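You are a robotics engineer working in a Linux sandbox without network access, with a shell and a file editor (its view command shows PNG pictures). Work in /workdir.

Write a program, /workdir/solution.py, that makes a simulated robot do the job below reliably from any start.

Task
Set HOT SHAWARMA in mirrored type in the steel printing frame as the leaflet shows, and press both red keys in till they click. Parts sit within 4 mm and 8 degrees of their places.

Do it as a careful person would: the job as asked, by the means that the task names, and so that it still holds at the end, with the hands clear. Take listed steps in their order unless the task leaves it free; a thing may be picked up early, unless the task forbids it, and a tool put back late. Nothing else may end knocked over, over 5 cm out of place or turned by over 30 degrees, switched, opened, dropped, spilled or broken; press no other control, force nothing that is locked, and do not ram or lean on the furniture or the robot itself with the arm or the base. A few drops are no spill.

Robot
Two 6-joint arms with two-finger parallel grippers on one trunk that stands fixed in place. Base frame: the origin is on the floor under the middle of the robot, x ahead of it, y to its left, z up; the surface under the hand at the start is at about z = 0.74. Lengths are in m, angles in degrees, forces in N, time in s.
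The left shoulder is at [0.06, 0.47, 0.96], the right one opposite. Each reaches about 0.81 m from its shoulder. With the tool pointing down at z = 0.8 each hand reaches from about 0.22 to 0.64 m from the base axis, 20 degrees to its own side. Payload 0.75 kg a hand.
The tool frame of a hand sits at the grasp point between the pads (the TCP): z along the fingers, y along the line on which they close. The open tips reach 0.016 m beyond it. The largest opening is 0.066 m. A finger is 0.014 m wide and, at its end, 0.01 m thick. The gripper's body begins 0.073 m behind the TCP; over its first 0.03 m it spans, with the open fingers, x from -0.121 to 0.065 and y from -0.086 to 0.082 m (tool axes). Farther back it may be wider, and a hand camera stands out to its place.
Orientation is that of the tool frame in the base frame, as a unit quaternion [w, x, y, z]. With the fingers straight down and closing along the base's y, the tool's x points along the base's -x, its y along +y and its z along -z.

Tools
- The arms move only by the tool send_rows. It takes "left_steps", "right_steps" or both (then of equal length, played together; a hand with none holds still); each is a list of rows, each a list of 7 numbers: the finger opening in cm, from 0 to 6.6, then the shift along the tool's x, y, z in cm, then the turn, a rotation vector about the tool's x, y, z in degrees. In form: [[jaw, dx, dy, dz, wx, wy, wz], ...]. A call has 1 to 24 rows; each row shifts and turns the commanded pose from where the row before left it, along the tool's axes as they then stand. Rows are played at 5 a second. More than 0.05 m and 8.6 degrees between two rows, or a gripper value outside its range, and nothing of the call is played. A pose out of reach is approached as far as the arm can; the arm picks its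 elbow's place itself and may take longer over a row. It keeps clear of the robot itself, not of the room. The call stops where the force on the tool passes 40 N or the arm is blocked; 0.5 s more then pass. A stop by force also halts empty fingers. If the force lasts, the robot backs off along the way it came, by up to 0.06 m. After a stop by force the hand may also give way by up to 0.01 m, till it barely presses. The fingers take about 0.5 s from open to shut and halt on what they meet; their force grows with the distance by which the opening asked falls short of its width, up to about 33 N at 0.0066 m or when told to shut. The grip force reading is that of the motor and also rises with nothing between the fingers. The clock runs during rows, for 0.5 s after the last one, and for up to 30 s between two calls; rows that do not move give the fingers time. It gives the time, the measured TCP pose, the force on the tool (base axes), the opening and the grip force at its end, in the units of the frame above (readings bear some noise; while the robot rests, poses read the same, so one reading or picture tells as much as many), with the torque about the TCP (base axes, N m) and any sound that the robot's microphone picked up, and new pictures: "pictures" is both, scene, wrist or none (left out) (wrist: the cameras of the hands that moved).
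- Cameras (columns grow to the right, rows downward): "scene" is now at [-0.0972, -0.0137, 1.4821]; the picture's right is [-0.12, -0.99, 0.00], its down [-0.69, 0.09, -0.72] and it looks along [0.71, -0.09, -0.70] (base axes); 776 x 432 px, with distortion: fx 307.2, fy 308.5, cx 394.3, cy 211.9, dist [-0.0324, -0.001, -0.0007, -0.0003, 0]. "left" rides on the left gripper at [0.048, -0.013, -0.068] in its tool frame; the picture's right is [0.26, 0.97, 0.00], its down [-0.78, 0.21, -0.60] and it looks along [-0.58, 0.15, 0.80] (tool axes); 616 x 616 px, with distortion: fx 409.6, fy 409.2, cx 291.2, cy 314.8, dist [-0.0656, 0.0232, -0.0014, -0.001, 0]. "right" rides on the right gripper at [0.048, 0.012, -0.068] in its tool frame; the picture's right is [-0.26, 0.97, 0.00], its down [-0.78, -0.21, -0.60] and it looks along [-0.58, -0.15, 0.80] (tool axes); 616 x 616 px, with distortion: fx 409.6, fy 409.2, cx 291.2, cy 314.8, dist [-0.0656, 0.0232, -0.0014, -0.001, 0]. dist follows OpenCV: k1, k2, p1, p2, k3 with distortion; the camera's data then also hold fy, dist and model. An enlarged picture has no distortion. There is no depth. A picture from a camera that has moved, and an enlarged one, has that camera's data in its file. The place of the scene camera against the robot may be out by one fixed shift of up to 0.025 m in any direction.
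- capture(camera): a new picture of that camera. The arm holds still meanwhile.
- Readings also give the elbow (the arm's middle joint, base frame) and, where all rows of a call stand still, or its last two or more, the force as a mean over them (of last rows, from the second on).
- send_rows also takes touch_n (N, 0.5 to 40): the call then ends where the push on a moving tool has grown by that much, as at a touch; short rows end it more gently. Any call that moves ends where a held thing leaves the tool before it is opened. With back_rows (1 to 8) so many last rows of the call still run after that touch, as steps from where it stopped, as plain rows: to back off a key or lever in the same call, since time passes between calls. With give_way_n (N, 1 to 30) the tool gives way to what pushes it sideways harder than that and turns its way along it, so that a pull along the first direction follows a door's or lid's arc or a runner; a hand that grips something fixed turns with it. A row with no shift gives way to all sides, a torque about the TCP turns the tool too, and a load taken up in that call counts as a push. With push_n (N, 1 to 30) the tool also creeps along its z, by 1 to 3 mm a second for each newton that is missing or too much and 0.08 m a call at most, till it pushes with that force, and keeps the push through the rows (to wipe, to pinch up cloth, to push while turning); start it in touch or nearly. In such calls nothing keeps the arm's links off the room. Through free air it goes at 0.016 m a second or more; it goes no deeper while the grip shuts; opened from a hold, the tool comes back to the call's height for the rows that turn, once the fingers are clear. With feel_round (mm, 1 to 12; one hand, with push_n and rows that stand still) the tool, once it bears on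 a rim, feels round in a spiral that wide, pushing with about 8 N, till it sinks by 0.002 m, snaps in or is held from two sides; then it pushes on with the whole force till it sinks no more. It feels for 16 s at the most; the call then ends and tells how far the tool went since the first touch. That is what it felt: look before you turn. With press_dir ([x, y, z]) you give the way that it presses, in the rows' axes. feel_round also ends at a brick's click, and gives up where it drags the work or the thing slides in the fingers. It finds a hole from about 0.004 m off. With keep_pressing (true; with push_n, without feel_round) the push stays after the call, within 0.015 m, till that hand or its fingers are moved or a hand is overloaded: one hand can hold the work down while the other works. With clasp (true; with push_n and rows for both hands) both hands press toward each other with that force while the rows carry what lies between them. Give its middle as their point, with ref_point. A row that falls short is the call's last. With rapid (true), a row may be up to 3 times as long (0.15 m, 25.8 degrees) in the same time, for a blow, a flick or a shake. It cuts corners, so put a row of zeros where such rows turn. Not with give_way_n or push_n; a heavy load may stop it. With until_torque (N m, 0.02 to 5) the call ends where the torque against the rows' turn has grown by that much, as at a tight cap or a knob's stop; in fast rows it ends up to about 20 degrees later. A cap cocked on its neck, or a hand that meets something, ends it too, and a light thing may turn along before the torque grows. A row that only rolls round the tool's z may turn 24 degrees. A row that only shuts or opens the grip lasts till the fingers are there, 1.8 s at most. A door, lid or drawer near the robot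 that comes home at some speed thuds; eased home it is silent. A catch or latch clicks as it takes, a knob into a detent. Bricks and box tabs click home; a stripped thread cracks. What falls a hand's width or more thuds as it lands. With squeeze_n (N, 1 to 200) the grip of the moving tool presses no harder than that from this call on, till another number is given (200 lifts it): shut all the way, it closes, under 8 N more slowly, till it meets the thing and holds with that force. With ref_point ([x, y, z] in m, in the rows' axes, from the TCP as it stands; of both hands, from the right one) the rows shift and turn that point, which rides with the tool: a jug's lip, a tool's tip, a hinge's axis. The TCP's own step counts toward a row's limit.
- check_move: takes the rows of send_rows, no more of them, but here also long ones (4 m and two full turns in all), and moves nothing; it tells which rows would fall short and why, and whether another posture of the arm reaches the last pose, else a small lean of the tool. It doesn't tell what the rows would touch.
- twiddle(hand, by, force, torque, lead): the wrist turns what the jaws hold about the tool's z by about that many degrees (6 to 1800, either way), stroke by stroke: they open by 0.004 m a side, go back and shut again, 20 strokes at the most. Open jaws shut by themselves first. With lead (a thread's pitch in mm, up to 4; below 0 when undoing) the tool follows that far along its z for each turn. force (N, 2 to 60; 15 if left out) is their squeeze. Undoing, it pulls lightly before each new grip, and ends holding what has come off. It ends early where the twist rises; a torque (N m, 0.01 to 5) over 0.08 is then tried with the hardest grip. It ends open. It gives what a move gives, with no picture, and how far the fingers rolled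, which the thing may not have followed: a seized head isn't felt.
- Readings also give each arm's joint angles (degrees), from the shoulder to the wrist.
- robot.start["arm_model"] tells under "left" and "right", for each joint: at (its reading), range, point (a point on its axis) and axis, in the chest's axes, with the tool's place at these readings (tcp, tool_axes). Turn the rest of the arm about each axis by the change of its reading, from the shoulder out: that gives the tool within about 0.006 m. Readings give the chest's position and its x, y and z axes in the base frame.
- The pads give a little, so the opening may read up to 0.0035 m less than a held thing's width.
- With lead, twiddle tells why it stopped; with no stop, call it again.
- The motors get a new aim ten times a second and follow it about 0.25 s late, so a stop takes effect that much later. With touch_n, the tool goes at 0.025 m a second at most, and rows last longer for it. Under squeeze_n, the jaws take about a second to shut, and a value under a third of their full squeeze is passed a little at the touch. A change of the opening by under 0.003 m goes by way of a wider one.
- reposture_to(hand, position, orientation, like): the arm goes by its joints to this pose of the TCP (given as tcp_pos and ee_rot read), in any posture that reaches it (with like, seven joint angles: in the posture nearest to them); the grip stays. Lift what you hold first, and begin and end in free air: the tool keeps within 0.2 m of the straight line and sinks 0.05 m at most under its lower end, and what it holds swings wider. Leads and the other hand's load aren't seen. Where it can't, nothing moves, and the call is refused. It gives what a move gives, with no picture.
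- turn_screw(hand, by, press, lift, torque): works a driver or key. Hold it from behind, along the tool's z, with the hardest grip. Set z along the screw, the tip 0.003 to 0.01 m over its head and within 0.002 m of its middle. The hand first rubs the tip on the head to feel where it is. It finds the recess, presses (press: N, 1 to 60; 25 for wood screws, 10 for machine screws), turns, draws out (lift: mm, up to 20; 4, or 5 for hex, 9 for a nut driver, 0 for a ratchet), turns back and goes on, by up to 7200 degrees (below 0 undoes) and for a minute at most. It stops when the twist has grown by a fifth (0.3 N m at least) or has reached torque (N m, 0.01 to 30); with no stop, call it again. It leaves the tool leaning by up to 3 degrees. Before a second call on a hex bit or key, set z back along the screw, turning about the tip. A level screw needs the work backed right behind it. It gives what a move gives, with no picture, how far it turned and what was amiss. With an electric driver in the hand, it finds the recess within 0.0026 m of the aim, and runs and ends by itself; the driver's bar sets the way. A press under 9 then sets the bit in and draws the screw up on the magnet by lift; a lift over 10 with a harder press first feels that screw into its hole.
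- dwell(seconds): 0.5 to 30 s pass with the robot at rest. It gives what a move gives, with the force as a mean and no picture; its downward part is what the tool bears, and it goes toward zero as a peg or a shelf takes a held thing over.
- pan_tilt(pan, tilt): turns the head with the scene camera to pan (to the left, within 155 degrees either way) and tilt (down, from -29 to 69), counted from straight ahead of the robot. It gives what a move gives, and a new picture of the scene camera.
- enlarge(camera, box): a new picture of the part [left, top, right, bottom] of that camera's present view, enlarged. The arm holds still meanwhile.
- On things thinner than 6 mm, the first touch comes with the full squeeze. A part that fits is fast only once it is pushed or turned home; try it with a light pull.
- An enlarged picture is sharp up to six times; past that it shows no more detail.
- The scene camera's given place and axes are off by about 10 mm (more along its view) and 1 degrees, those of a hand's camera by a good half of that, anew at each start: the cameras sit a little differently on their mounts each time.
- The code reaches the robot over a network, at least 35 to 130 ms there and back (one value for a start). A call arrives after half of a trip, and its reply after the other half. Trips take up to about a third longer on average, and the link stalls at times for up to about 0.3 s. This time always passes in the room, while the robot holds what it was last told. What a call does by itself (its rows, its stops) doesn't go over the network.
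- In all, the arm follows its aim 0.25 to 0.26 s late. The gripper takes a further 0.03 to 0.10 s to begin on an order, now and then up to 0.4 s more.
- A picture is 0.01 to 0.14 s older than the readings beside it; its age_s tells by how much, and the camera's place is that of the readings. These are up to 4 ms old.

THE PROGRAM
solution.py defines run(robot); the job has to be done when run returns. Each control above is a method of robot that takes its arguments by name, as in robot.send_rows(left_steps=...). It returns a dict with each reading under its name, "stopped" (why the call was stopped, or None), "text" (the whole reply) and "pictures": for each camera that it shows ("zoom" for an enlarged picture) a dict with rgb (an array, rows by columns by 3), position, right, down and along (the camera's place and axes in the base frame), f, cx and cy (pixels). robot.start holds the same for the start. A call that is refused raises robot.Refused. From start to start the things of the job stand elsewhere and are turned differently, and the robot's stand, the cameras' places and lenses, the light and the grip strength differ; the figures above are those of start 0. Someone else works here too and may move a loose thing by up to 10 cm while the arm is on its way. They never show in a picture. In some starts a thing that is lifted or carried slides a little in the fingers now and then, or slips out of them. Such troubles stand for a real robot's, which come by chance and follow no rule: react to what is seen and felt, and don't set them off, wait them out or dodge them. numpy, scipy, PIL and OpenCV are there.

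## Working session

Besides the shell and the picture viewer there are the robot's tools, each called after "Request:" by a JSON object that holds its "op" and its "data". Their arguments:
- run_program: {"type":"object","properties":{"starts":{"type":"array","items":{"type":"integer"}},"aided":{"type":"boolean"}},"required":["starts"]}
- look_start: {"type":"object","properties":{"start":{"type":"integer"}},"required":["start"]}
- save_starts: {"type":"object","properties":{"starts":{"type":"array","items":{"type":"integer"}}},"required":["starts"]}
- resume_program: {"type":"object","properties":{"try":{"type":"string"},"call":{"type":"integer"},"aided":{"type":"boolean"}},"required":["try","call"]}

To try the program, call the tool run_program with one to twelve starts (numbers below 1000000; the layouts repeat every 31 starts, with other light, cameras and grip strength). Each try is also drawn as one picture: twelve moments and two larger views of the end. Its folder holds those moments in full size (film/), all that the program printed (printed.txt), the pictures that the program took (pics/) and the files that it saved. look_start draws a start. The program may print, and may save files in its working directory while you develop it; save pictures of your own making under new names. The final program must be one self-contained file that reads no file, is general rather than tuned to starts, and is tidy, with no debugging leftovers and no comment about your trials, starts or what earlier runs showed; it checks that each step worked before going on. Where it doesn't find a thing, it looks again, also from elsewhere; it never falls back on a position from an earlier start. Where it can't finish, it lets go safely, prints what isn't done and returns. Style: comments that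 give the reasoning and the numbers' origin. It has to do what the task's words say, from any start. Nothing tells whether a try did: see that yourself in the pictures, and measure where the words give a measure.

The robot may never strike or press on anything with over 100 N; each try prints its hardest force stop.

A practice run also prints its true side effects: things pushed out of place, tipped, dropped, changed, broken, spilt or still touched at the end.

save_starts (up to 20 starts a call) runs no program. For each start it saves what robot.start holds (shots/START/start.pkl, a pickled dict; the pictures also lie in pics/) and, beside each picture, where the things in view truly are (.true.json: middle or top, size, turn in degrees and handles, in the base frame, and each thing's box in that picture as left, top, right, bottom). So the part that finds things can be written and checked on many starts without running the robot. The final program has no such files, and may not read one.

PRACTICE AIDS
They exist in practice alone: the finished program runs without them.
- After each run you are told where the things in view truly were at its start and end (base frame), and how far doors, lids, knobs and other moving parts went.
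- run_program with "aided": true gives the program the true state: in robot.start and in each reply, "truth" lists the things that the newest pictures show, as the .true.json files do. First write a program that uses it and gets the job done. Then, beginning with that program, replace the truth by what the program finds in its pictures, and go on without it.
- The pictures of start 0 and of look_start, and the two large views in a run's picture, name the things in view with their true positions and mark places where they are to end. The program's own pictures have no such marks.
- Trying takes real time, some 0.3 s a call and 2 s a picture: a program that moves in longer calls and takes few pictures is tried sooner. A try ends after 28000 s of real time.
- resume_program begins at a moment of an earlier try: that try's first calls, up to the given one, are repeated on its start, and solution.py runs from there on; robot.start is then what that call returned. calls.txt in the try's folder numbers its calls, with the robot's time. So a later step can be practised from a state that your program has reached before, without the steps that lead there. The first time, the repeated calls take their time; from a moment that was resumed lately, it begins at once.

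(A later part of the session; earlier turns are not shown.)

```bash
cd /workdir; cat src/g_space.py src/g_stray.py
```

```text
# ----------------------------------------------------------------------------
# Free space
# ----------------------------------------------------------------------------

STAND_X, STAND_TOP = 0.17, 0.832    # front edge and top of the plate that carries the arms
LEVELS = TABLE + np.arange(3, 48, 6) * MM    # the middles of the map's layers


@functools.cache
def hand_points(opening):
    """Points on the fingers, and on the rest of the hand: the fingers' rail, the bracket
    behind it, the camera in front of it and the wrist (tool's axes)."""
    sections = [(back * MM, PAD_HALF, PAD_THICK) for back in (0, 7, 14)] + list(np.array([(24, 12, 12), (40, 19, 18), (60, 25, 32)]) * MM)
    fingers = [TIP + (x, side * (opening / 2 + y), -back) for back, half, thick in sections
               for side in (-1, 1) for x in np.linspace(-half, half, 4) for y in np.linspace(0, thick, 3)]
    body = [*itertools.product(np.linspace(-0.038, 0.038, 6), np.linspace(-0.086, 0.086, 13), (-0.073, -0.11)),
            *itertools.product(np.linspace(-0.121, -0.05, 6), np.linspace(-0.034, 0.034, 6), (-0.073, -0.13)),
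            *itertools.product((0.052, 0.07), np.linspace(-0.03, 0.03, 5), (-0.055,)),
            *box_corners((-0.04, -0.04, -0.24), (0.04, 0.04, -0.16))]
    return np.array(fingers), np.array(body)


class Space:
    """How high things stand on the table. Clutter of unknown shape is taken to fill all room,
    up to 48 mm, through which no camera has yet seen bare table."""

    def __init__(self):
        self.grid = Grid(FIELD[0] - 0.15, FIELD[1] + 0.15, 2.5 * MM)
        self.solid = np.ones((len(LEVELS), len(self.grid.ys), len(self.grid.xs)), bool)
        self.tall = np.zeros(self.solid.shape[1:], bool)

    def beneath(self, points):
        hull = cv2.convexHull(np.int32(np.round(self.grid.cells(points) * 16)))
        return cv2.fillConvexPoly(np.zeros(self.tall.shape, np.uint8), hull, 1, shift=4) > 0

    def footprint(self, thing, margin):
        return self.beneath(apply(thing.T, corners(thing.name, margin)))

    def carve(self, view, things):
        """Clears the room in front of bare table, and in front of and round the known parts."""
        depth = np.where(cv2.erode(np.uint8(view.table), np.ones((3, 3))), np.inf, 0)
        for thing in things:
            seen = apply(inv(view.T) @ thing.T, corners(thing.name, 1.5 * MM))
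            if seen[:, 2].min() > 0.02:
                covered = view.cover(np.zeros_like(view.hidden), seen, 2) > 0
                depth[covered] = np.maximum(depth[covered], seen[:, 2].mean() + (0.1 if thing.name in ("frame", "bar") else 0.005))
            self.solid[:, self.footprint(thing, 4 * MM)] = False
        depth[view.hidden > 0] = 0
        for solid, z in zip(self.solid, LEVELS):
            seen = apply(inv(view.T), self.grid.points(z)[solid])
            pixels = view.project(seen)
            free = view.inside(pixels) & (seen[:, 2] > 0.02)
            free[free] = seen[free, 2] < depth[np.int32(pixels[free, 1] + 0.5), np.int32(pixels[free, 0] + 0.5)]
            solid[solid.copy()] = ~free

    def note_leaflets(self, view):
        """A leaflet stands up at the back: a white sheet that hides the table to its far edge."""
        paper = np.uint8(view.plan(view.white, self.grid, TABLE) > 0.5) * (self.grid.xs > 0.52)
        paper = cv2.morphologyEx(paper, cv2.MORPH_CLOSE, np.ones((7, 7)))
        paper = cv2.morphologyEx(paper, cv2.MORPH_OPEN, np.ones((25, 3)))
        patches = cv2.connectedComponents(paper)[1]
        paper = np.isin(patches, patches[:, self.grid.xs > 0.82]) & (paper > 0)
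        self.tall |= np.maximum.accumulate(paper, axis=1)


class Relief:
    """The table's height map with these things on it."""

    def __init__(self, space, things):
        self.grid, self.grown = space.grid, {}
        top = np.float32(np.cumprod(space.solid, 0).sum(0) * 6 * MM)
        self.top = cv2.morphologyEx(top, cv2.MORPH_OPEN, np.ones((3, 3))) + np.float32(TABLE)
        x, y = np.meshgrid(self.grid.xs, self.grid.ys)
        self.top[x < STAND_X] = STAND_TOP
        self.top[np.hypot(x - 0.06, np.abs(y) - 0.47) < 0.12] = 0.92    # the arms' own feet
        for thing in things:
            for low, high, _ in boxes(thing.name):
                points = apply(thing.T, box_corners(low, high))
                where = space.beneath(points)
                self.top[where] = np.maximum(self.top[where], points[:, 2].max())
        outside, inside = (cv2.distanceTransform(np.uint8(m), cv2.DIST_L2, 3) for m in (~space.tall, space.tall))
        self.leaflets = (np.minimum(outside, 100) - inside) * self.grid.cell

    def read(self, image, points):
        cells = np.int32(np.clip(self.grid.cells(points) + 0.5, 0, np.array(image.shape[::-1]) - 1))
        return image[cells[..., 1], cells[..., 0]]

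    def headroom(self, points, margin):
        """The height of each point over anything within `margin` to its sides."""
        size = 2 * round(margin / self.grid.cell) + 1
        if size not in self.grown:
            self.grown[size] = cv2.dilate(self.top, cv2.getStructuringElement(cv2.MORPH_ELLIPSE, (size, size)))
        return points[..., 2] - self.read(self.grown[size], points)

    def leeway(self, points):
        """The least distance of the points from a leaflet. It leans back by 25 to 30 degrees; 22 are counted on."""
        return self.read(self.leaflets, points - (points[..., 2:] - TABLE) * (0.4, 0, 0)).min(-1)


# ----------------------------------------------------------------------------
# Parts that have fallen. They may lie any way up or lean on something, so each is
# found as the pose that best explains the colours that the known things do not.
# ----------------------------------------------------------------------------

STANCES = [spin(x=k * np.pi / 2) for k in range(4)] + [spin(y=k * np.pi / 2) for k in (-1, 1)]


@functools.cache
def ink(name):
    """The letter in cells of 0.5 mm, with its middle at cell (60, 60)."""
    layers = [(np.array(outline) * MM, float(k == 0)) for k, outline in enumerate(TYPE[name][1:])]
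    return stencil(layers, 0, 0.5 * MM, 29.9 * MM) > 0.5


def cast(name, box, poses, eye, rays):
    """For one of a part's boxes in each of these poses: how far along each ray it is met, and the colour there."""
    low, high, colour = box
    axes = np.float32(poses[:, :3, :3].transpose(2, 0, 1))
    start = (axes * np.float32(eye - poses[:, :3, 3])).sum(-1, keepdims=True)
    along = axes @ rays.T + np.float32(1e-9)
    a, b = ((np.float32(corner)[:, None, None] - start) / along for corner in (low, high))
    entries = np.minimum(a, b)
    depth = entries.max(0)
    depth[depth >= np.maximum(a, b).min(0)] = np.inf
    colours = np.full(depth.shape, colour, np.int8)
    if name in TYPE:
        face = np.nonzero((entries[2] == depth) & (along[2] < 0))
        x, y = (np.int32((start[k, face[0], 0] + along[k][face] * depth[face]) / (0.5 * MM) + 60.5) for k in (0, 1))
        colours[face] = np.where(ink(name)[y, x], GREY, WOOD)
    return depth, colours


class Clue:
    """What a picture tells of a missing part: where its colour shows on a patch of the table without
    a reason, and, along the rays near there, the colours that it shows and those that it should."""

    def __init__(self, name, view, grid, things, clutter):
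        points = grid.points(TABLE + 15 * MM).reshape(-1, 3)
        eye, rays, pixels = view.T[:3, 3], np.float32(points - view.T[:3, 3]), view.pixels(points)
        columns, rows = np.int32(np.clip(pixels + 0.5, 0, view.size - 1)).T
        seen = np.select([view.wood, view.red, view.yellow, view.table], [WOOD, RED, YELLOW, BARE], GREY)[rows, columns]
        valid = view.inside(pixels) & (view.hidden[rows, columns] == 0)
        for z in LEVELS:
            valid &= clutter.headroom(eye + rays * (z - eye[2]) / rays[:, 2:], 2.5 * MM) > 0
        depth, known = (TABLE - eye[2]) / rays[:, 2], np.full(len(rays), BARE)
        for thing in things:
            for box in boxes(thing.name):
                (near,), (colour,) = cast(thing.name, box, thing.T[None], eye, rays)
                known, depth = np.where(near < depth, colour, known), np.minimum(near, depth)
        own = boxes(name)[0][2]
        self.odd = np.float32(valid & (seen == own) & (known != own)).reshape(len(grid.ys), -1)
        valid &= cv2.GaussianBlur(self.odd, (0, 0), 5 * MM / grid.cell).ravel() > 0.04
        self.name, self.grid, self.eye = name, grid, eye
        self.rays, self.seen, self.known, self.depth = rays[valid], seen[valid], known[valid], depth[valid]

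    def spots(self):
        """The three likeliest places at the most."""
        blur, least = (0.03, 0.08) if self.name == "bar" else (0.007, 0.2)
        odd = cv2.GaussianBlur(self.odd, (0, 0), blur / self.grid.cell)
        peaks = np.argwhere((odd > least) & (odd == cv2.dilate(odd, np.ones((15, 15)))))
        return [np.array([self.grid.xs[j], self.grid.ys[i], TABLE]) for i, j in sorted(peaks, key=lambda p: -odd[tuple(p)])[:3]]

    def tally(self, poses):
        """For each pose: the rays that would meet the part, those that show it, and those that the known things explain."""
        depth, colours = cast(self.name, boxes(self.name)[0], poses, self.eye, self.rays)
        met = depth < self.depth
        return np.array([met.sum(1), (met & (colours == self.seen)).sum(1), (met & (self.known == self.seen)).sum(1)])


def locate(name, spot, clues, relief):
    """The pose of a part near a spot: guesses of every stance climb in random steps, and the worst drop out."""
    random, centre = np.random.default_rng(0), shift(z=SIZE[name][2] / 2)
    core = box_corners(*corners(name, -2 * MM)[[0, -1]], 3) * (1, 1, 0.9) + 2 * MM * UP

    def tally(middles):
        return sum(clue.tally(middles @ inv(centre)) for clue in clues)

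    def merit(middles):
        _, explained, known = tally(middles)
        room = relief.headroom((middles @ inv(centre) @ np.c_[core, np.ones(len(core))].T)[:, :3].transpose(0, 2, 1), 0)
        # A part neither sinks into things nor floats over them.
        return explained - known - 10 * (np.maximum(-room, 0).mean(1) + np.maximum(room.min(1) - 4 * MM, 0) / 3) / MM

    guesses = [shift(*spot) @ spin(z=yaw) @ stance for stance in STANCES for yaw in np.arange(0, 360, 30) * DEG]
    guesses = np.array([shift(z=-relief.headroom(apply(T @ inv(centre), core), 0).min()) @ T for T in guesses])
    merits = merit(guesses)
    for keep, size in ((72, 6), (72, 4), (36, 3), (24, 2), (12, 1.5), (6, 1), (3, 0.5)):
        best = np.argsort(-merits)[:keep]
        guesses, merits = guesses[best], merits[best]
        for _ in range(1000 // keep):
            steps = random.normal(size=(keep, 6)) * (random.random((keep, 6)) < 0.5) * size * np.repeat([MM, 2.5 * DEG], 3)
            tries = guesses.copy()
            tries[:, :3, 3] += steps[:, :3] * (1 + 2 * (name == "bar"))
            tries[:, :3, :3] = Rotation.from_rotvec(steps[:, 3:]).as_matrix() @ guesses[:, :3, :3]
            new = merit(tries)
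            guesses[new > merits], merits = tries[new > merits], np.maximum(new, merits)
    middle = guesses[merits.argmax()]
    shown, explained, known = tally(middle[None])[:, 0]
    log("locate", name, middle[:3, 3] / MM, middle[:3, 2] * 10, shown, explained, known)
    if explained > 0.75 * shown and explained - known > 0.2 * shown > 50:
        # Keys and the bar look the same upside down.
        return Thing(name, middle @ spin(x=np.pi * (name not in TYPE and middle[2, 2] < 0)) @ inv(centre))
```

```bash
cd /workdir; cat src/h_plan.py
```

```text
# ----------------------------------------------------------------------------
# Choosing an arm, a grasp and a way. Costs are 0 for what is easy and infinite for
# what cannot be done; setting a part down to grip it anew costs 8.
# ----------------------------------------------------------------------------

class Place:
    """Where a part belongs, in the frame's axes, and the places of its line."""

    def __init__(self, name, T, line):
        self.name, self.T, self.line = name, T, line
        self.before = line[-1] if line else None
        self.part = None    # once it is filled: the part's pose as last seen, in the frame's axes
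        self.locked = False
        self.failed = []    # what has been tried on it in vain

    def gap(self):
        """How far the part stands short of being packed against the closed end."""
        return self.T[0, 3] - self.part[0, 3]


def leaflet():
    """The places in the leaflet's order. Lines are filled from the end without the red marks."""
    lines = []
    for y, names in ((LINE_Y, ["spit", *"HOT", "spit", "key"]), (-LINE_Y, [*"SHAWARMA", "key"])):
        line, x = [], BED_HALF[0]
        for name in names:
            # Both spits turn their thick end to the word between them.
            yaw = np.pi if name == "spit" and not line else 0.0
            line.append(Place(name, shift(x - SIZE[name][0] / 2, y, BED) @ spin(z=yaw), line))
            x -= SIZE[name][0]
        lines.append(line)
    return [Place("bar", shift(z=BED), []), *lines[0][:-1], *lines[1][:-1], lines[0][-1], lines[1][-1]]


class Grasp:
    """A pinch from above, with the hand turned by `quarter` right angles against the part: even
    ones take it across the line, as the frame demands. A `tilt` in the plane of the pads gains reach,
    and a `roll` across it some more. The pinch may be moved `aside` along the part, and where
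    room is short it is made `tight`: narrow, and one or two steps higher. A part that has
    fallen over is taken by what is its top in that `stance`."""
    TILTS = np.arange(-15, 46, 5) * DEG

    def __init__(self, arm, name, quarter, tilt, aside=0.0, tight=0, roll=0.0, stance=STANCES[0]):
        self.arm, self.name, self.quarter, self.tilt, self.roll = arm, name, quarter, tilt, roll
        self.kind = (arm.side, quarter, np.sign(aside), tight, np.sign(roll))
        axes = stance @ spin(z=quarter * np.pi / 2)
        length, width, top = SIZE[name] @ np.abs(axes[:3, :3])
        self.width = width + (name in TYPE) * abs(axes[2, 1]) * (FACE - SHOULDER)
        self.opening = min(self.width + (6 if tight else 12) * MM + 6 * MM * abs(roll), WIDEST)
        self.lie = np.eye(4)    # the part's pose, from a spot on the table, when it is let go there
        self.cost = (tilt / (20 * DEG)) ** 2 + 15 * (aside / length) ** 2 + 3 * tight + abs(roll) / (4 * DEG)
        # Held by its top 9.5 mm, a block sinks almost to the bed before the fingertips meet the rim.
        # A leaning pad's lower corner keeps that height, and the middle of what it covers keeps its place.
        height = top - (9.5 - 2.5 * tight) * MM + PAD_HALF * abs(np.sin(tilt))
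        tip = shift(z=SIZE[name][2] / 2) @ axes @ shift(aside + (top - height) / 2 * np.tan(tilt), 0, height - top / 2)
        self.tool, self.squared = (tip @ spin(x=r) @ hand_pose((0, 0, 0), 0, (0, -tilt, 0)) @ shift(*-TIP)
                                   for r in (roll, 0))    # in the part's axes; a light part turns square with the pads

    @classmethod
    def for_frame(cls, arms, name):
        """The grasps that can set a part in its line, with the pads 2.5 mm clear of the block before it."""
        grasps = []
        for arm, quarter, tilt in itertools.product(arms, (0, 2), cls.TILTS):
            plain = cls(arm, name, quarter, tilt)
            asides = {(quarter - 1) * np.cos(yaw) * np.clip(plain.overhang(spin(z=yaw)) + 2.5 * MM, 0, SIZE[name][0] / 2 - 1.5 * MM)
                      for yaw in facings(name)}
            grasps += [cls(arm, name, quarter, tilt, aside) for aside in sorted(asides)]
        return grasps

    @classmethod
    def any_way(cls, arms, name):
        """All grasps that can lift a part."""
        kinds = list(itertools.product((0, -1, 1), (0, 1), (0,)))
        if name != "bar":
            kinds += itertools.product((0, -1), (0,), (-20, -10, 10, 20))
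        return [cls(arm, name, quarter, tilt, aside * min(SIZE[name][quarter % 2] / 4, 25 * MM), tight, roll * DEG)
                for arm, quarter, tilt, (aside, tight, roll) in itertools.product(arms, range(0, 4, 1 + (name == "bar")), cls.TILTS, kinds)]

    @classmethod
    def righting(cls, arms, thing):
        """Grasps for a part that lies anyhow. Camera and bracket let the hand lean from -30 to 45 degrees
        over the table; swung from the one to the other, it tips the part so far that it falls onto its next side."""
        name, grasps = thing.name, []
        stance = max(STANCES, key=lambda stance: (thing.T @ stance)[2, 2])
        leans = [(tilt, tilt) for tilt in range(-30, 46, 15)] + [(45, -30), (-30, 45)]
        for arm, quarter, (tilt, lean), aside, tight in itertools.product(arms, range(4), leans, (0, -1, 1), range(3)):
            grasp = cls(arm, name, quarter, tilt * DEG, aside * (30 if name == "bar" else 4) * MM, tight, stance=stance)
            lie = hand_pose((0, 0, 0), 0, (0, -lean * DEG, 0)) @ inv(grasp.tool)
            points = apply(lie, corners(name))
            grasp.lie = shift(*-points.mean(0)[:2], -points[:, 2].min()) @ lie
            grasp.cost += 25 * (1 - round(lie[2, 2] if name in TYPE else abs(lie[2, 2])))
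            if grasp.width < WIDEST - 6 * MM:
                grasps.append(grasp)
        return grasps

    def load(self):
        return apply(inv(self.tool), box_corners(*corners(self.name)[[0, -1]], 9 if self.name == "bar" else 3))

    def pad_sides(self):
        """Points along both edges of a pad, from its tip up, in the part's axes."""
        return apply(self.tool, TIP + [(x, 0, -back * MM) for x in (-PAD_HALF, PAD_HALF) for back in range(20)])

    def overhang(self, facing):
        """How far the pads stand out over the part's leading side, as far up as a neighbour would reach."""
        pads = apply(facing, self.pad_sides())
        return pads[pads[:, 2] < SHOULDER - 1 * MM, 0].max(initial=-1) - SIZE[self.name][0] / 2


def facings(name):
    return (0, np.pi) if name in SAME_BOTH_WAYS else (0,)


class Entry:
    """How a held part goes into a slot with less play than the arm has scatter. It is rolled so that
    one edge hangs lower; that edge dips into the slot, well clear of its walls, and is brought
    sideways against one of them; there the part goes down and rights itself. Little slides under
    load, for the soft arm would stick. The bar is also pitched, to find one notch before the other.

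    Steps are (x, y, z) of the part's underside from its place in mm, x towards the end that it is
    to touch and y towards its low side, then the shares of the full roll and pitch. A step of 3 mm
    in x or y feels for a wall; later steps count from where that was met."""

    def __init__(self, place, grasp, yaw, side):
        self.place, self.grasp, self.side = place, grasp, side
        self.facing = pose(place.T[:3, :3]) @ spin(z=yaw)
        bar = place.name == "bar"
        self.end = -np.sign((self.facing @ grasp.tool)[0, 0]) if bar else 1    # of the bar, the end in view
        self.roll, self.pitch = (15 * DEG, 3 * DEG) if bar else (11 * DEG, 0)
        # Pushing against the loose bar widens the slot.
        self.cost = 3.0 * (side * place.T[1, 3] > 0) + (grasp.tilt / (14 * DEG)) ** 2
        self.cost += np.interp(self.overhang() / MM, (-2.4, -1, -0.9), (0, 5, np.inf))

    def overhang(self):
        """Pads that stand out over the block before would land on it, or pinch it too."""
        return self.grasp.overhang(self.facing) if self.place.before else -1.0

    def last_height(self):
        """How high the part still is when the fingertips are 2 mm over the rim."""
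        tips = self.grasp.pad_sides()[:, 2].min()
        return 1.5 if self.place.name == "bar" else max((RIM - BED - tips) / MM + 2, 1.5)

    def steps(self):
        """The rim stands 12 mm over the bed; the low edge hangs 3 mm under the middle, the bar's 2 mm."""
        x, z = -7 - (max(self.place.before.gap() / MM, 0) if self.place.before else 0), self.last_height()
        if self.place.name == "bar":
            return [(-3.3, -4, 20, 1, 1), (-3.3, -4, 14, 1, 1), (3, -4, 14, 1, 1), (0.5, -4, 10, 1, 0), (0, 3, 10, 1, 0),
                    (-0.3, 0, 8, 0.75, 0), (-0.6, 0, z, 0, 0)]
        if self.place.name == "key":
            # Its slot is short as well, so it goes down along the last block.
            return [(x, -4, 18, 1, 0), (3, -4, 17, 1, 0), (0.5, -4, 11, 1, 0), (0, 3, 11, 1, 0),
                    (-0.3, 0, 7, 0.8, 0), (-0.8, 0, z, 0, 0)]
        return [(x, -4, 19, 1, 0), (x, -4, 11, 1, 0), (x, 3, 11, 1, 0), (x, 0, max(z, 7), 0.8, 0), (x, 0, z, 0, 0), (3, 0, z, 0, 0)]

    def tool(self, frame, x, y, z, rolled=0, pitched=0):
        return (frame @ shift(*self.place.T[:3, 3]) @ shift(self.end * x * MM, self.side * y * MM, z * MM)
                @ spin(x=-self.side * self.roll * rolled) @ spin(y=self.end * self.pitch * pitched) @ self.facing @ self.grasp.tool)

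    def where(self, frame):
        part = inv(frame) @ self.grasp.arm.tool @ inv(self.grasp.tool)
        return (part[:3, 3] - self.place.T[:3, 3]) * (self.end, self.side, 1) / MM


def strain(arm, T):
    """How awkward a pose of the tool is for the arm."""
    spare, bend = np.divide(arm.chain.margins(T), DEG)
    if not 2 < spare < 75 or bend < -10 or T[2, 2] > -np.cos(52 * DEG):
        return np.inf
    twist = abs(arm.chain.bearing(T)[1]) / DEG
    return np.inf if twist > 160 else (max(16 - spare, 0) / 6) ** 2 + (max(15 - bend, 0) / 8) ** 2 + (max(twist - 135, 0) / 20) ** 2


def crowding(relief, T, opening=None):
    """How near the hand comes to other things; the fingers count if their opening is given."""
    fingers, body = (apply(T, points) for points in hand_points(opening or 0.0))
    cost = np.interp(relief.leeway(body), (0, 5 * MM, 20 * MM), (np.inf, 6, 0))
    cost += sum(price for margin, over, price in ((5, 1, np.inf), (10, 5, 5), (20, 12, 1))
                if relief.headroom(body, margin * MM).min() < over * MM)
    # Clutter is mostly lower than the map has it, so the fingers may feel their way down at its edge.
    for margin, price in ((0, 12), (2.5, 8), (5, 3)) if opening else ():
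        share = np.mean(relief.headroom(fingers, margin * MM) < 0)
        cost += np.inf if margin == 0 and share > 0.15 else price * (share > 0) * (1 + 10 * share)
    return cost


def picks(grasps, thing, relief, tried):
    """Those of the grasps that can take a thing from where it is, with their costs. What has been `tried` there in vain costs more."""
    failed = [kind for at, kind in tried if np.linalg.norm(at - thing.middle) < 15 * MM]
    costs = {g: g.cost + strain(g.arm, thing.T @ g.tool) + 6 * failed.count(g.kind) for g in grasps}
    costs = {g: cost + crowding(relief, thing.T @ g.tool, g.opening) for g, cost in costs.items() if cost < np.inf}
    return {g: cost for g, cost in costs.items() if cost < np.inf}


def best_entry(grasp, place, frame, relief):
    best = (np.inf, None)
    for yaw, side in itertools.product(facings(place.name), (-1, 1)):
        entry = Entry(place, grasp, yaw, side)
        poses = [entry.tool(frame, -4, -4, 12, 1), entry.tool(frame, 2, 2, 3)]
        cost = entry.cost + 2 * max(strain(grasp.arm, T) for T in poses)
        if cost < best[0]:
            best = min(best, (cost + max(crowding(relief, T) for T in poses), entry), key=lambda o: o[0])
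    return best


def best_rest(firsts, seconds, near, relief):
    """Where on the bare table one of the first grasps can leave a part for one of the second.
    Both are given with their costs; the answer is the cost, the first grasp and the part's pose."""
    def few(costs):
        kinds = {}
        for grasp in sorted(costs, key=costs.get):
            kinds.setdefault((grasp.arm, grasp.quarter, round(grasp.lie[2, 2])), (costs[grasp], grasp))
        return list(kinds.values())

    def rate(grasps, T):
        return [(cost + strain(g.arm, T @ g.lie @ g.squared), g) for cost, g in grasps]

    firsts, seconds = few(firsts), few(seconds)
    spots = Grid((0.25, -0.33), (0.56, 0.3), 0.02).points(TABLE + MM).reshape(-1, 3)
    spots = spots[relief.headroom(spots, 22 * MM) > 0]
    options = []
    for spot, yaw in itertools.product(spots[::len(spots) // 70 + 1], np.arange(0, 360, 30) * DEG):
        T = on_table(*spot[:2], yaw)
        then, second = min(rate(seconds, T), key=lambda o: o[0], default=(np.inf, None))
        options += [(cost + then + 6 * np.linalg.norm(spot - near), first, second, T) for cost, first in rate(firsts, T)]
    best = (np.inf, None, None)
    for cost, first, second, T in sorted(options, key=lambda o: o[0]):
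        if cost < best[0] and relief.headroom(apply(T @ first.lie @ first.tool, first.load()) + MM * UP, 10 * MM).min() > 0:
            cost += sum(crowding(relief, T @ g.lie @ g.squared, g.opening) for g in (first, second))
            best = min(best, (cost, first, T @ first.lie), key=lambda o: o[0])
    return best


def route(arm, goal, relief, load):
    """Poses from where the tool is to the goal, high enough for hand and load to clear everything
    by 12 mm. Near a leaflet the hand may have to draw back before it turns."""
    start = arm.tool
    hand = np.vstack([*hand_points(max(arm.opening, round(arm.width, 2))), *load])
    best = (np.inf, None)
    for back in (0, 0.05, 0.1, 0.16):
        stops = [start] + [shift(x=-np.clip(T[0, 3] - 0.38, 0, back)) @ T for T in (start, goal)] + [goal]
        poses = [start] + [T for a, b in zip(stops, stops[1:]) for T in arm.chain.way(a, b, 0.015)]
        points = np.array([apply(T, hand) for T in poses])
        lift, leeway = np.clip(12 * MM - relief.headroom(points, 10 * MM).min(), 0, 0.15), relief.leeway(points)
        cost = lift + 0.1 * back + 20 * max(0, min(leeway[0], leeway[-1], 0.02) - leeway.min() - 3 * MM)
        if cost < best[0]:
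            best = (cost, [shift(z=lift) @ T for T in stops] + [goal])
    return best[1]
```

```bash
cd /workdir; sed -n 1,290p src/i_job.py
```

```text
# ----------------------------------------------------------------------------
# The job
# ----------------------------------------------------------------------------

MIDDLE = np.array([0.41, 0.0, TABLE])    # where both hands work best


def flat(T):
    return on_table(T[0, 3], T[1, 3], yaw_of(T))


def covering(view, things):
    """The pixels that the fingers and these things hide."""
    hidden = view.hidden.copy()
    for thing in things:
        seen = apply(inv(view.T) @ thing.T, corners(thing.name, 1 * MM))
        if seen[:, 2].min() > 0.01:
            view.cover(hidden, seen)
    return hidden


class Job:
    def __init__(self, robot):
        self.robot = robot
        self.arms = [Arm(robot, side) for side in ("right", "left")]
        self.head, self.calibrated = Head(robot), False
        self.places, self.things, self.frame, self.space = leaflet(), [], None, Space()
        self.busy = None    # the arm that is out over the table
        self.held = None    # its grasp, while it holds a part
        self.checked = True    # nothing has happened to the forme since it was last seen to be right
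        self.tried = []    # where picks have failed, and with which kind of grasp
        self.doubted = []    # things that may not be as the scene camera shows them

    # ---- knowing what is where

    def set_parts(self, frame=None):
        frame = self.frame.T if frame is None else frame
        return [Thing(place.name, frame @ place.part) for place in self.places if place.part is not None]

    def everything(self):
        return [self.frame, *self.things, *self.set_parts()] if self.frame else []

    def relief(self, without=None):
        return Relief(self.space, [thing for thing in self.everything() if thing is not without])

    def is_loose(self, thing):
        """Tells a part that stands on the table from one that has fallen or is in the frame, or from its picture on the leaflet."""
        barred = self.space.tall | self.space.footprint(self.frame, -3 * MM)
        return thing.T[2, 2] > np.cos(12 * DEG) and thing.at[2] < TABLE + 7 * MM and not barred[self.space.footprint(thing, 0)].any()

    def missing(self):
        """The parts that are still needed and are not known to stand on the table."""
        needed = collections.Counter(place.name for place in self.places if place.part is None)
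        return list(needed - collections.Counter(thing.name for thing in self.things))

    def nearest_arm(self, at):
        return min(self.arms, key=lambda arm: np.linalg.norm(at - arm.chain.shoulder))

    def survey(self):
        """Looks over the table with the scene camera: once whole, then enlarged in four parts."""
        self.clear()
        slack = spread([0, 0, 3], [0.5, 0.5, 0])
        views = [self.head.look(*FIELD)]
        self.space.note_leaflets(views[0])
        frames = (find_frame(view, *FIELD) for view in itertools.chain(views, self.sweep()))
        frame = next(filter(None, frames), None)
        if not frame:
            raise Trouble("the frame is not to be seen")
        self.frame = frame
        self.clear()
        self.frame_pose(self.head.look(self.frame.at[:2] - 0.13, self.frame.at[:2] + 0.13))
        found = find_plain(views[0], "bar", *FIELD, slack)
        (x0, y0), (x1, y1) = FIELD
        for xs, ys in itertools.product(((x0, 0.46), (0.40, x1)), ((y0, 0.03), (-0.07, y1))):
            views.append(self.head.look(*zip(xs, ys)))
            found += find_type(views[-1], *FIELD, slack) + find_plain(views[-1], "key", *FIELD, slack)
        found = [Thing(thing.name, flat(thing.T)) for thing in without_doubles(found)]
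        self.things = [t for t in found if self.is_loose(t) and not any(t.name == other.name and overlap(t, other) for other in self.doubted)]
        for view in views:
            self.space.carve(view, self.everything())
        log("survey", self.frame.at / MM, "".join(sorted(t.name[0] for t in self.things)))
        return views

    def peer(self, arm, at, twist=0, tilt=0, height=0.11):
        """A picture of a spot by a hand's camera, from as near as reach and leaflets allow. The hand
        is turned outwards against the arm by `twist` degrees, and leans away from it by `tilt`."""
        shoulder, relief = arm.chain.shoulder, self.relief()
        bearing = np.arctan2(at[1] - shoulder[1], at[0] - shoulder[0])
        out, heading = np.array([np.cos(bearing), np.sin(bearing), 0]), bearing + twist * DEG * np.sign(shoulder[1])
        T = hand_pose((at[0] - 0.03 * np.cos(heading), at[1] - 0.03 * np.sin(heading), TABLE + height),
                      heading, np.cross(out, UP) * tilt * DEG)
        for _ in range(30):
            if arm.chain.margins(T)[0] < 7.5 * DEG or relief.leeway(apply(T, hand_points(WIDEST)[1])) < 0.035:
                T = shift(*-0.01 * out) @ T
        arm.opening = WIDEST
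        self.travel(arm, T)
        return arm.look()

    def sweep(self):
        """Pictures by the hands' cameras that together cover the table from above."""
        for arm in self.arms:
            for x, y in ((0.3, 0.05), (0.45, 0.05), (0.58, 0.1), (0.48, 0.24), (0.32, 0.24)):
                yield self.peer(arm, (x, y * np.sign(arm.chain.shoulder[1])), tilt=10, height=0.17)

    def seek(self, name):
        """A part that the survey does not show: its colour is looked for, first by the scene camera and
        then from the hands, and a spot where it shows is looked at from all round."""
        clutter, known, relief = Relief(self.space, []), self.everything(), self.relief()
        self.clear()
        for view in itertools.chain([self.head.look(*FIELD)], self.sweep()):
            for spot in Clue(name, view, Grid(*FIELD, 3 * MM), known, clutter).spots():
                half = np.linalg.norm(SIZE[name]) / 2 + (60 if name == "bar" else 22) * MM
                grid = Grid(spot - half, spot + half, (2.5 if name == "bar" else 1.7) * MM)
                self.clear()
                views = [self.head.look(spot[:2] - half - 0.02, spot[:2] + half + 0.02)]
                views += [self.peer(self.nearest_arm(spot), spot, twist) for twist in (-110, 0, 110)]
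                thing = locate(name, spot, [Clue(name, view, grid, known, clutter) for view in views], relief)
                log("stray", views, thing, name, spot, known, self.space)
                if thing:
                    return thing
            # What stands among clutter is known only by its face or outline.
            for thing in find_parts(view, spread([0, 0, 3], [0.5, 0.5, 0])) if view.owner is not self.head else ():
                if thing.name == name and self.is_loose(thing) and not any(overlap(thing, other) for other in known):
                    return thing
        raise Trouble(f"no {name} is to be seen")

    def calibrate(self):
        """Each hand looks at the blocks in postures as unlike each other as those of the work."""
        for self.busy in self.arms:
            self.clear()
        views = self.survey()
        blocks = np.array([thing.at for thing in self.things if thing.name in TYPE])
        if len(blocks) < 6:
            raise Trouble("too few blocks are to be seen")
        for view in views:
            view.sightings = sight(view, self.things, 4 * MM)
        adjust(views)
        for arm in self.arms:
            side = np.sign(arm.chain.shoulder[1])
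            near = blocks[np.argsort(np.linalg.norm(blocks - arm.chain.shoulder, axis=1))[:11]]
            middle, far, own, across = near.mean(0), *(near[np.argmax(near[:, :2] @ d)] for d in ((1, 0), (0, side), (0, -side)))
            for posture in ((middle, 0, 0), (middle, 70, 15), (far, -30, 25), (own, -110, 0), (own, 20, 0),
                            (middle, 130, 0), (across, 20, 30), (middle, -140, 5)):
                add_hand_view(views, self.peer(arm, *posture), self.things)
        # What was measured with the scene camera's errors still unknown is measured again.
        self.clear()
        self.space = Space()
        self.survey()
        for view in views:
            self.space.carve(view, self.everything())
        self.calibrated = True

    # ---- moving about

    def travel(self, arm, goal):
        if self.busy is not arm:
            self.clear()
        self.busy = arm
        arm.go(*route(arm, goal, self.relief(), [self.held.load()] if self.held else []))

    def clear(self):
        """Takes the working hand up and out to its own side, where it hides nothing."""
        arm = self.busy
        if arm:
            arm.go(shift(z=max(0, TABLE + 0.14 - arm.tool[2, 3])) @ arm.tool)
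            arm.opening = 0 if self.held else WIDEST
            self.travel(arm, hand_pose((0.3, 0.52 * np.sign(arm.chain.shoulder[1]), 1.02), 0))
            self.busy = None

    def settle(self, arm, goal, within):
        """Repeats a move in free air till the fingertips are near enough."""
        for _ in range(3):
            if np.linalg.norm(arm.miss(goal)) > within:
                arm.go(goal)

    # ---- handling

    def pick(self, thing, grasp):
        arm = grasp.arm
        arm.opening = grasp.opening
        self.tried.append((thing.middle, grasp.kind))
        self.travel(arm, shift(z=0.025) @ thing.T @ grasp.tool @ shift(z=-0.015))
        view = arm.look()
        loose = self.is_loose(thing)
        doubt = spread([3, 3, 0], [0, 0, 3]) if loose else spread(1.5, 3)
        T, fit = fit_near(view, model(thing.name), around(thing.T, 4 * MM) if loose else [thing.T], doubt)
        log("pick", view, thing.name, T, fit, thing.T)
        if loose and not fit.good(0.55):
            self.doubted.append(thing)
            raise Trouble(f"the {thing.name} is not where it was")
        # Wedged among others, a stray part shows few edges, but it has just been looked at from all round.
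        goal = (T if fit.good(0.4) else thing.T) @ grasp.tool
        arm.go(shift(z=0.02) @ goal, pace=0.015)
        self.settle(arm, shift(z=0.02) @ goal, 2.5 * MM)
        arm.go(goal, pace=0.008)
        log("down", arm.miss(goal) / MM) if arm.miss(goal)[2] > 3 * MM else 0
        if arm.miss(goal)[2] < 7 * MM:    # any higher, and a finger has landed on something
            self.settle(arm, goal, 1.5 * MM)
        if np.linalg.norm(arm.miss(goal)[:2]) > 3 * MM or not -4.5 * MM < arm.miss(goal)[2] < 3 * MM:
            log("miss", arm.miss(goal) / MM, arm.force, arm.q / DEG)
            raise Trouble(f"the fingers do not get down beside the {thing.name}")
        arm.grip(0)
        log("grip", (arm.width - grasp.width) / MM) if grasp.roll or abs(arm.width - grasp.width + 1 * MM) > 1 * MM else 0
        # The pads give by about 1 mm; a rolled hand holds the part by two opposite edges.
        if not -3.5 * MM < arm.width - grasp.width < 1.5 * MM + 15 * MM * abs(grasp.roll):
            raise Trouble(f"the fingers did not close squarely on the {thing.name}")
        self.things.remove(thing)
        self.tried.pop()
        self.held, grasp.tool = grasp, grasp.squared
        arm.go(shift(z=0.035) @ arm.tool, pace=0.015)

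    def look_holding(self):
        """A picture, and how the part sits in the fingers: the pads fix it sideways, but it may slide or swing."""
        grasp, arm = self.held, self.held.arm
        view, carry = arm.look(), adjoint(grasp.tool)
        doubt = carry @ spread([2.5, 0.5, 2.5], [1 + abs(grasp.roll) / DEG / 2, 3, 1]) @ carry.T
        fits = []
        rolls = (0, grasp.roll / 2, -grasp.roll / 2) if grasp.roll else (0,)
        for slid, swung, rolled in itertools.product((0, 2, -2, 4, -4, 6, -6, 9), (0, 5, -5), rolls):
            # Slides along the line of sight hardly show, so the guesses lie across it.
            moved = shift(0.85 * slid * MM, 0, 0.5 * slid * MM) @ shift(*TIP) @ spin(rolled, swung * DEG) @ shift(*-TIP)
            fits.append(fit_part(view, grasp.name, inv(arm.mount()) @ moved @ inv(grasp.tool), doubt, 8))
            if fits[-1].good(0.8):
                break
        fit = max(fits, key=lambda fit: fit.share)
        log("held", view, grasp.name, view.T @ fit.T, fit, view.T @ inv(arm.mount()) @ inv(grasp.tool))
        if fit.good():
            grasp.tool = inv(arm.mount() @ fit.T)
        view.hidden = covering(view, [Thing(grasp.name, view.T @ inv(grasp.tool @ arm.mount()))])
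        return view

    def release(self):
        arm = self.held.arm
        arm.go(arm.tool)
        arm.grip(self.held.width + 7 * MM)
        self.held = None
        arm.go(shift(z=0.03) @ arm.tool, pace=0.01)

    def set_down(self, T):
        grasp, arm = self.held, self.held.arm
        self.travel(arm, shift(z=0.035) @ T @ grasp.tool)
        self.look_holding()
        arm.go(shift(z=8 * MM) @ T @ grasp.tool, pace=0.015)
        arm.go(shift(z=-1 * MM) @ T @ grasp.tool, pace=0.004, touching=True)
        high = arm.miss(T @ grasp.tool)[2]
        if high > 10 * MM:
            raise Trouble(f"the {grasp.name} does not get down to the table")
        self.things.append(Thing(grasp.name, flat(arm.tool @ inv(grasp.tool))))
        self.release()
        if high > 4 * MM:
            raise Trouble(f"the {grasp.name} did not come down flat")

    def frame_pose(self, view):
        """The frame as this picture shows it, or None if it shows too little of it."""
        edges = functools.partial(forme_edges, [(place.name, place.part) for place in self.places if place.part is not None])
        T = fit_near(view, edges, around(self.frame.T, 4 * MM), spread([2.5, 2.5, 0], [0, 0, 1]), 0.55)[0]
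        T, fit = fit_near(view, edges, [T], spread([1, 1, 0], [0, 0, 0.3]))
        log("frame", view, edges, T, fit, self.frame.T)
        if fit.good(0.4):
            self.frame.T = flat(T)
            return T

    def hover(self, arm, hand):
        """Brings the tool to a pose in the frame's axes, and gives the frame as seen from there,
        or, where the load hides it, from a little higher and nearer its middle."""
        for away in (0, 0.5):
            self.travel(arm, self.frame.T @ shift(-away * hand[0, 3], -away * hand[1, 3], away * 0.03) @ hand)
            frame = self.frame_pose(self.look_holding() if self.held else arm.look())
            if frame is not None:
                if away:
                    self.travel(arm, frame @ hand)
                return frame
        raise Trouble("the frame is not where it was")

    def work_in(self, entry, frame):
        """Goes through the steps of an entry, and tells whether the part is in its slot."""
        arm, origin = entry.grasp.arm, np.zeros(5)
        free, *steps = entry.steps()
        # Lined up first: landing on the edge of the block before, the part would pull that over.
        self.settle(arm, shift(z=13 * MM) @ entry.tool(frame, *free), 2.5 * MM)
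        arm.go(entry.tool(frame, *free), pace=0.008)
        self.settle(arm, entry.tool(frame, *free), 1.8 * MM)
        trace = [entry.where(frame)]
        for step in steps:
            feels, aim = np.array(step[:2]) == 3, origin + step
            # Friction holds the soft arm back: where it falls short it gets one more push.
            for _ in range(2):
                log("", arm.go(entry.tool(frame, *aim), pace=0.003, touching=True))
```

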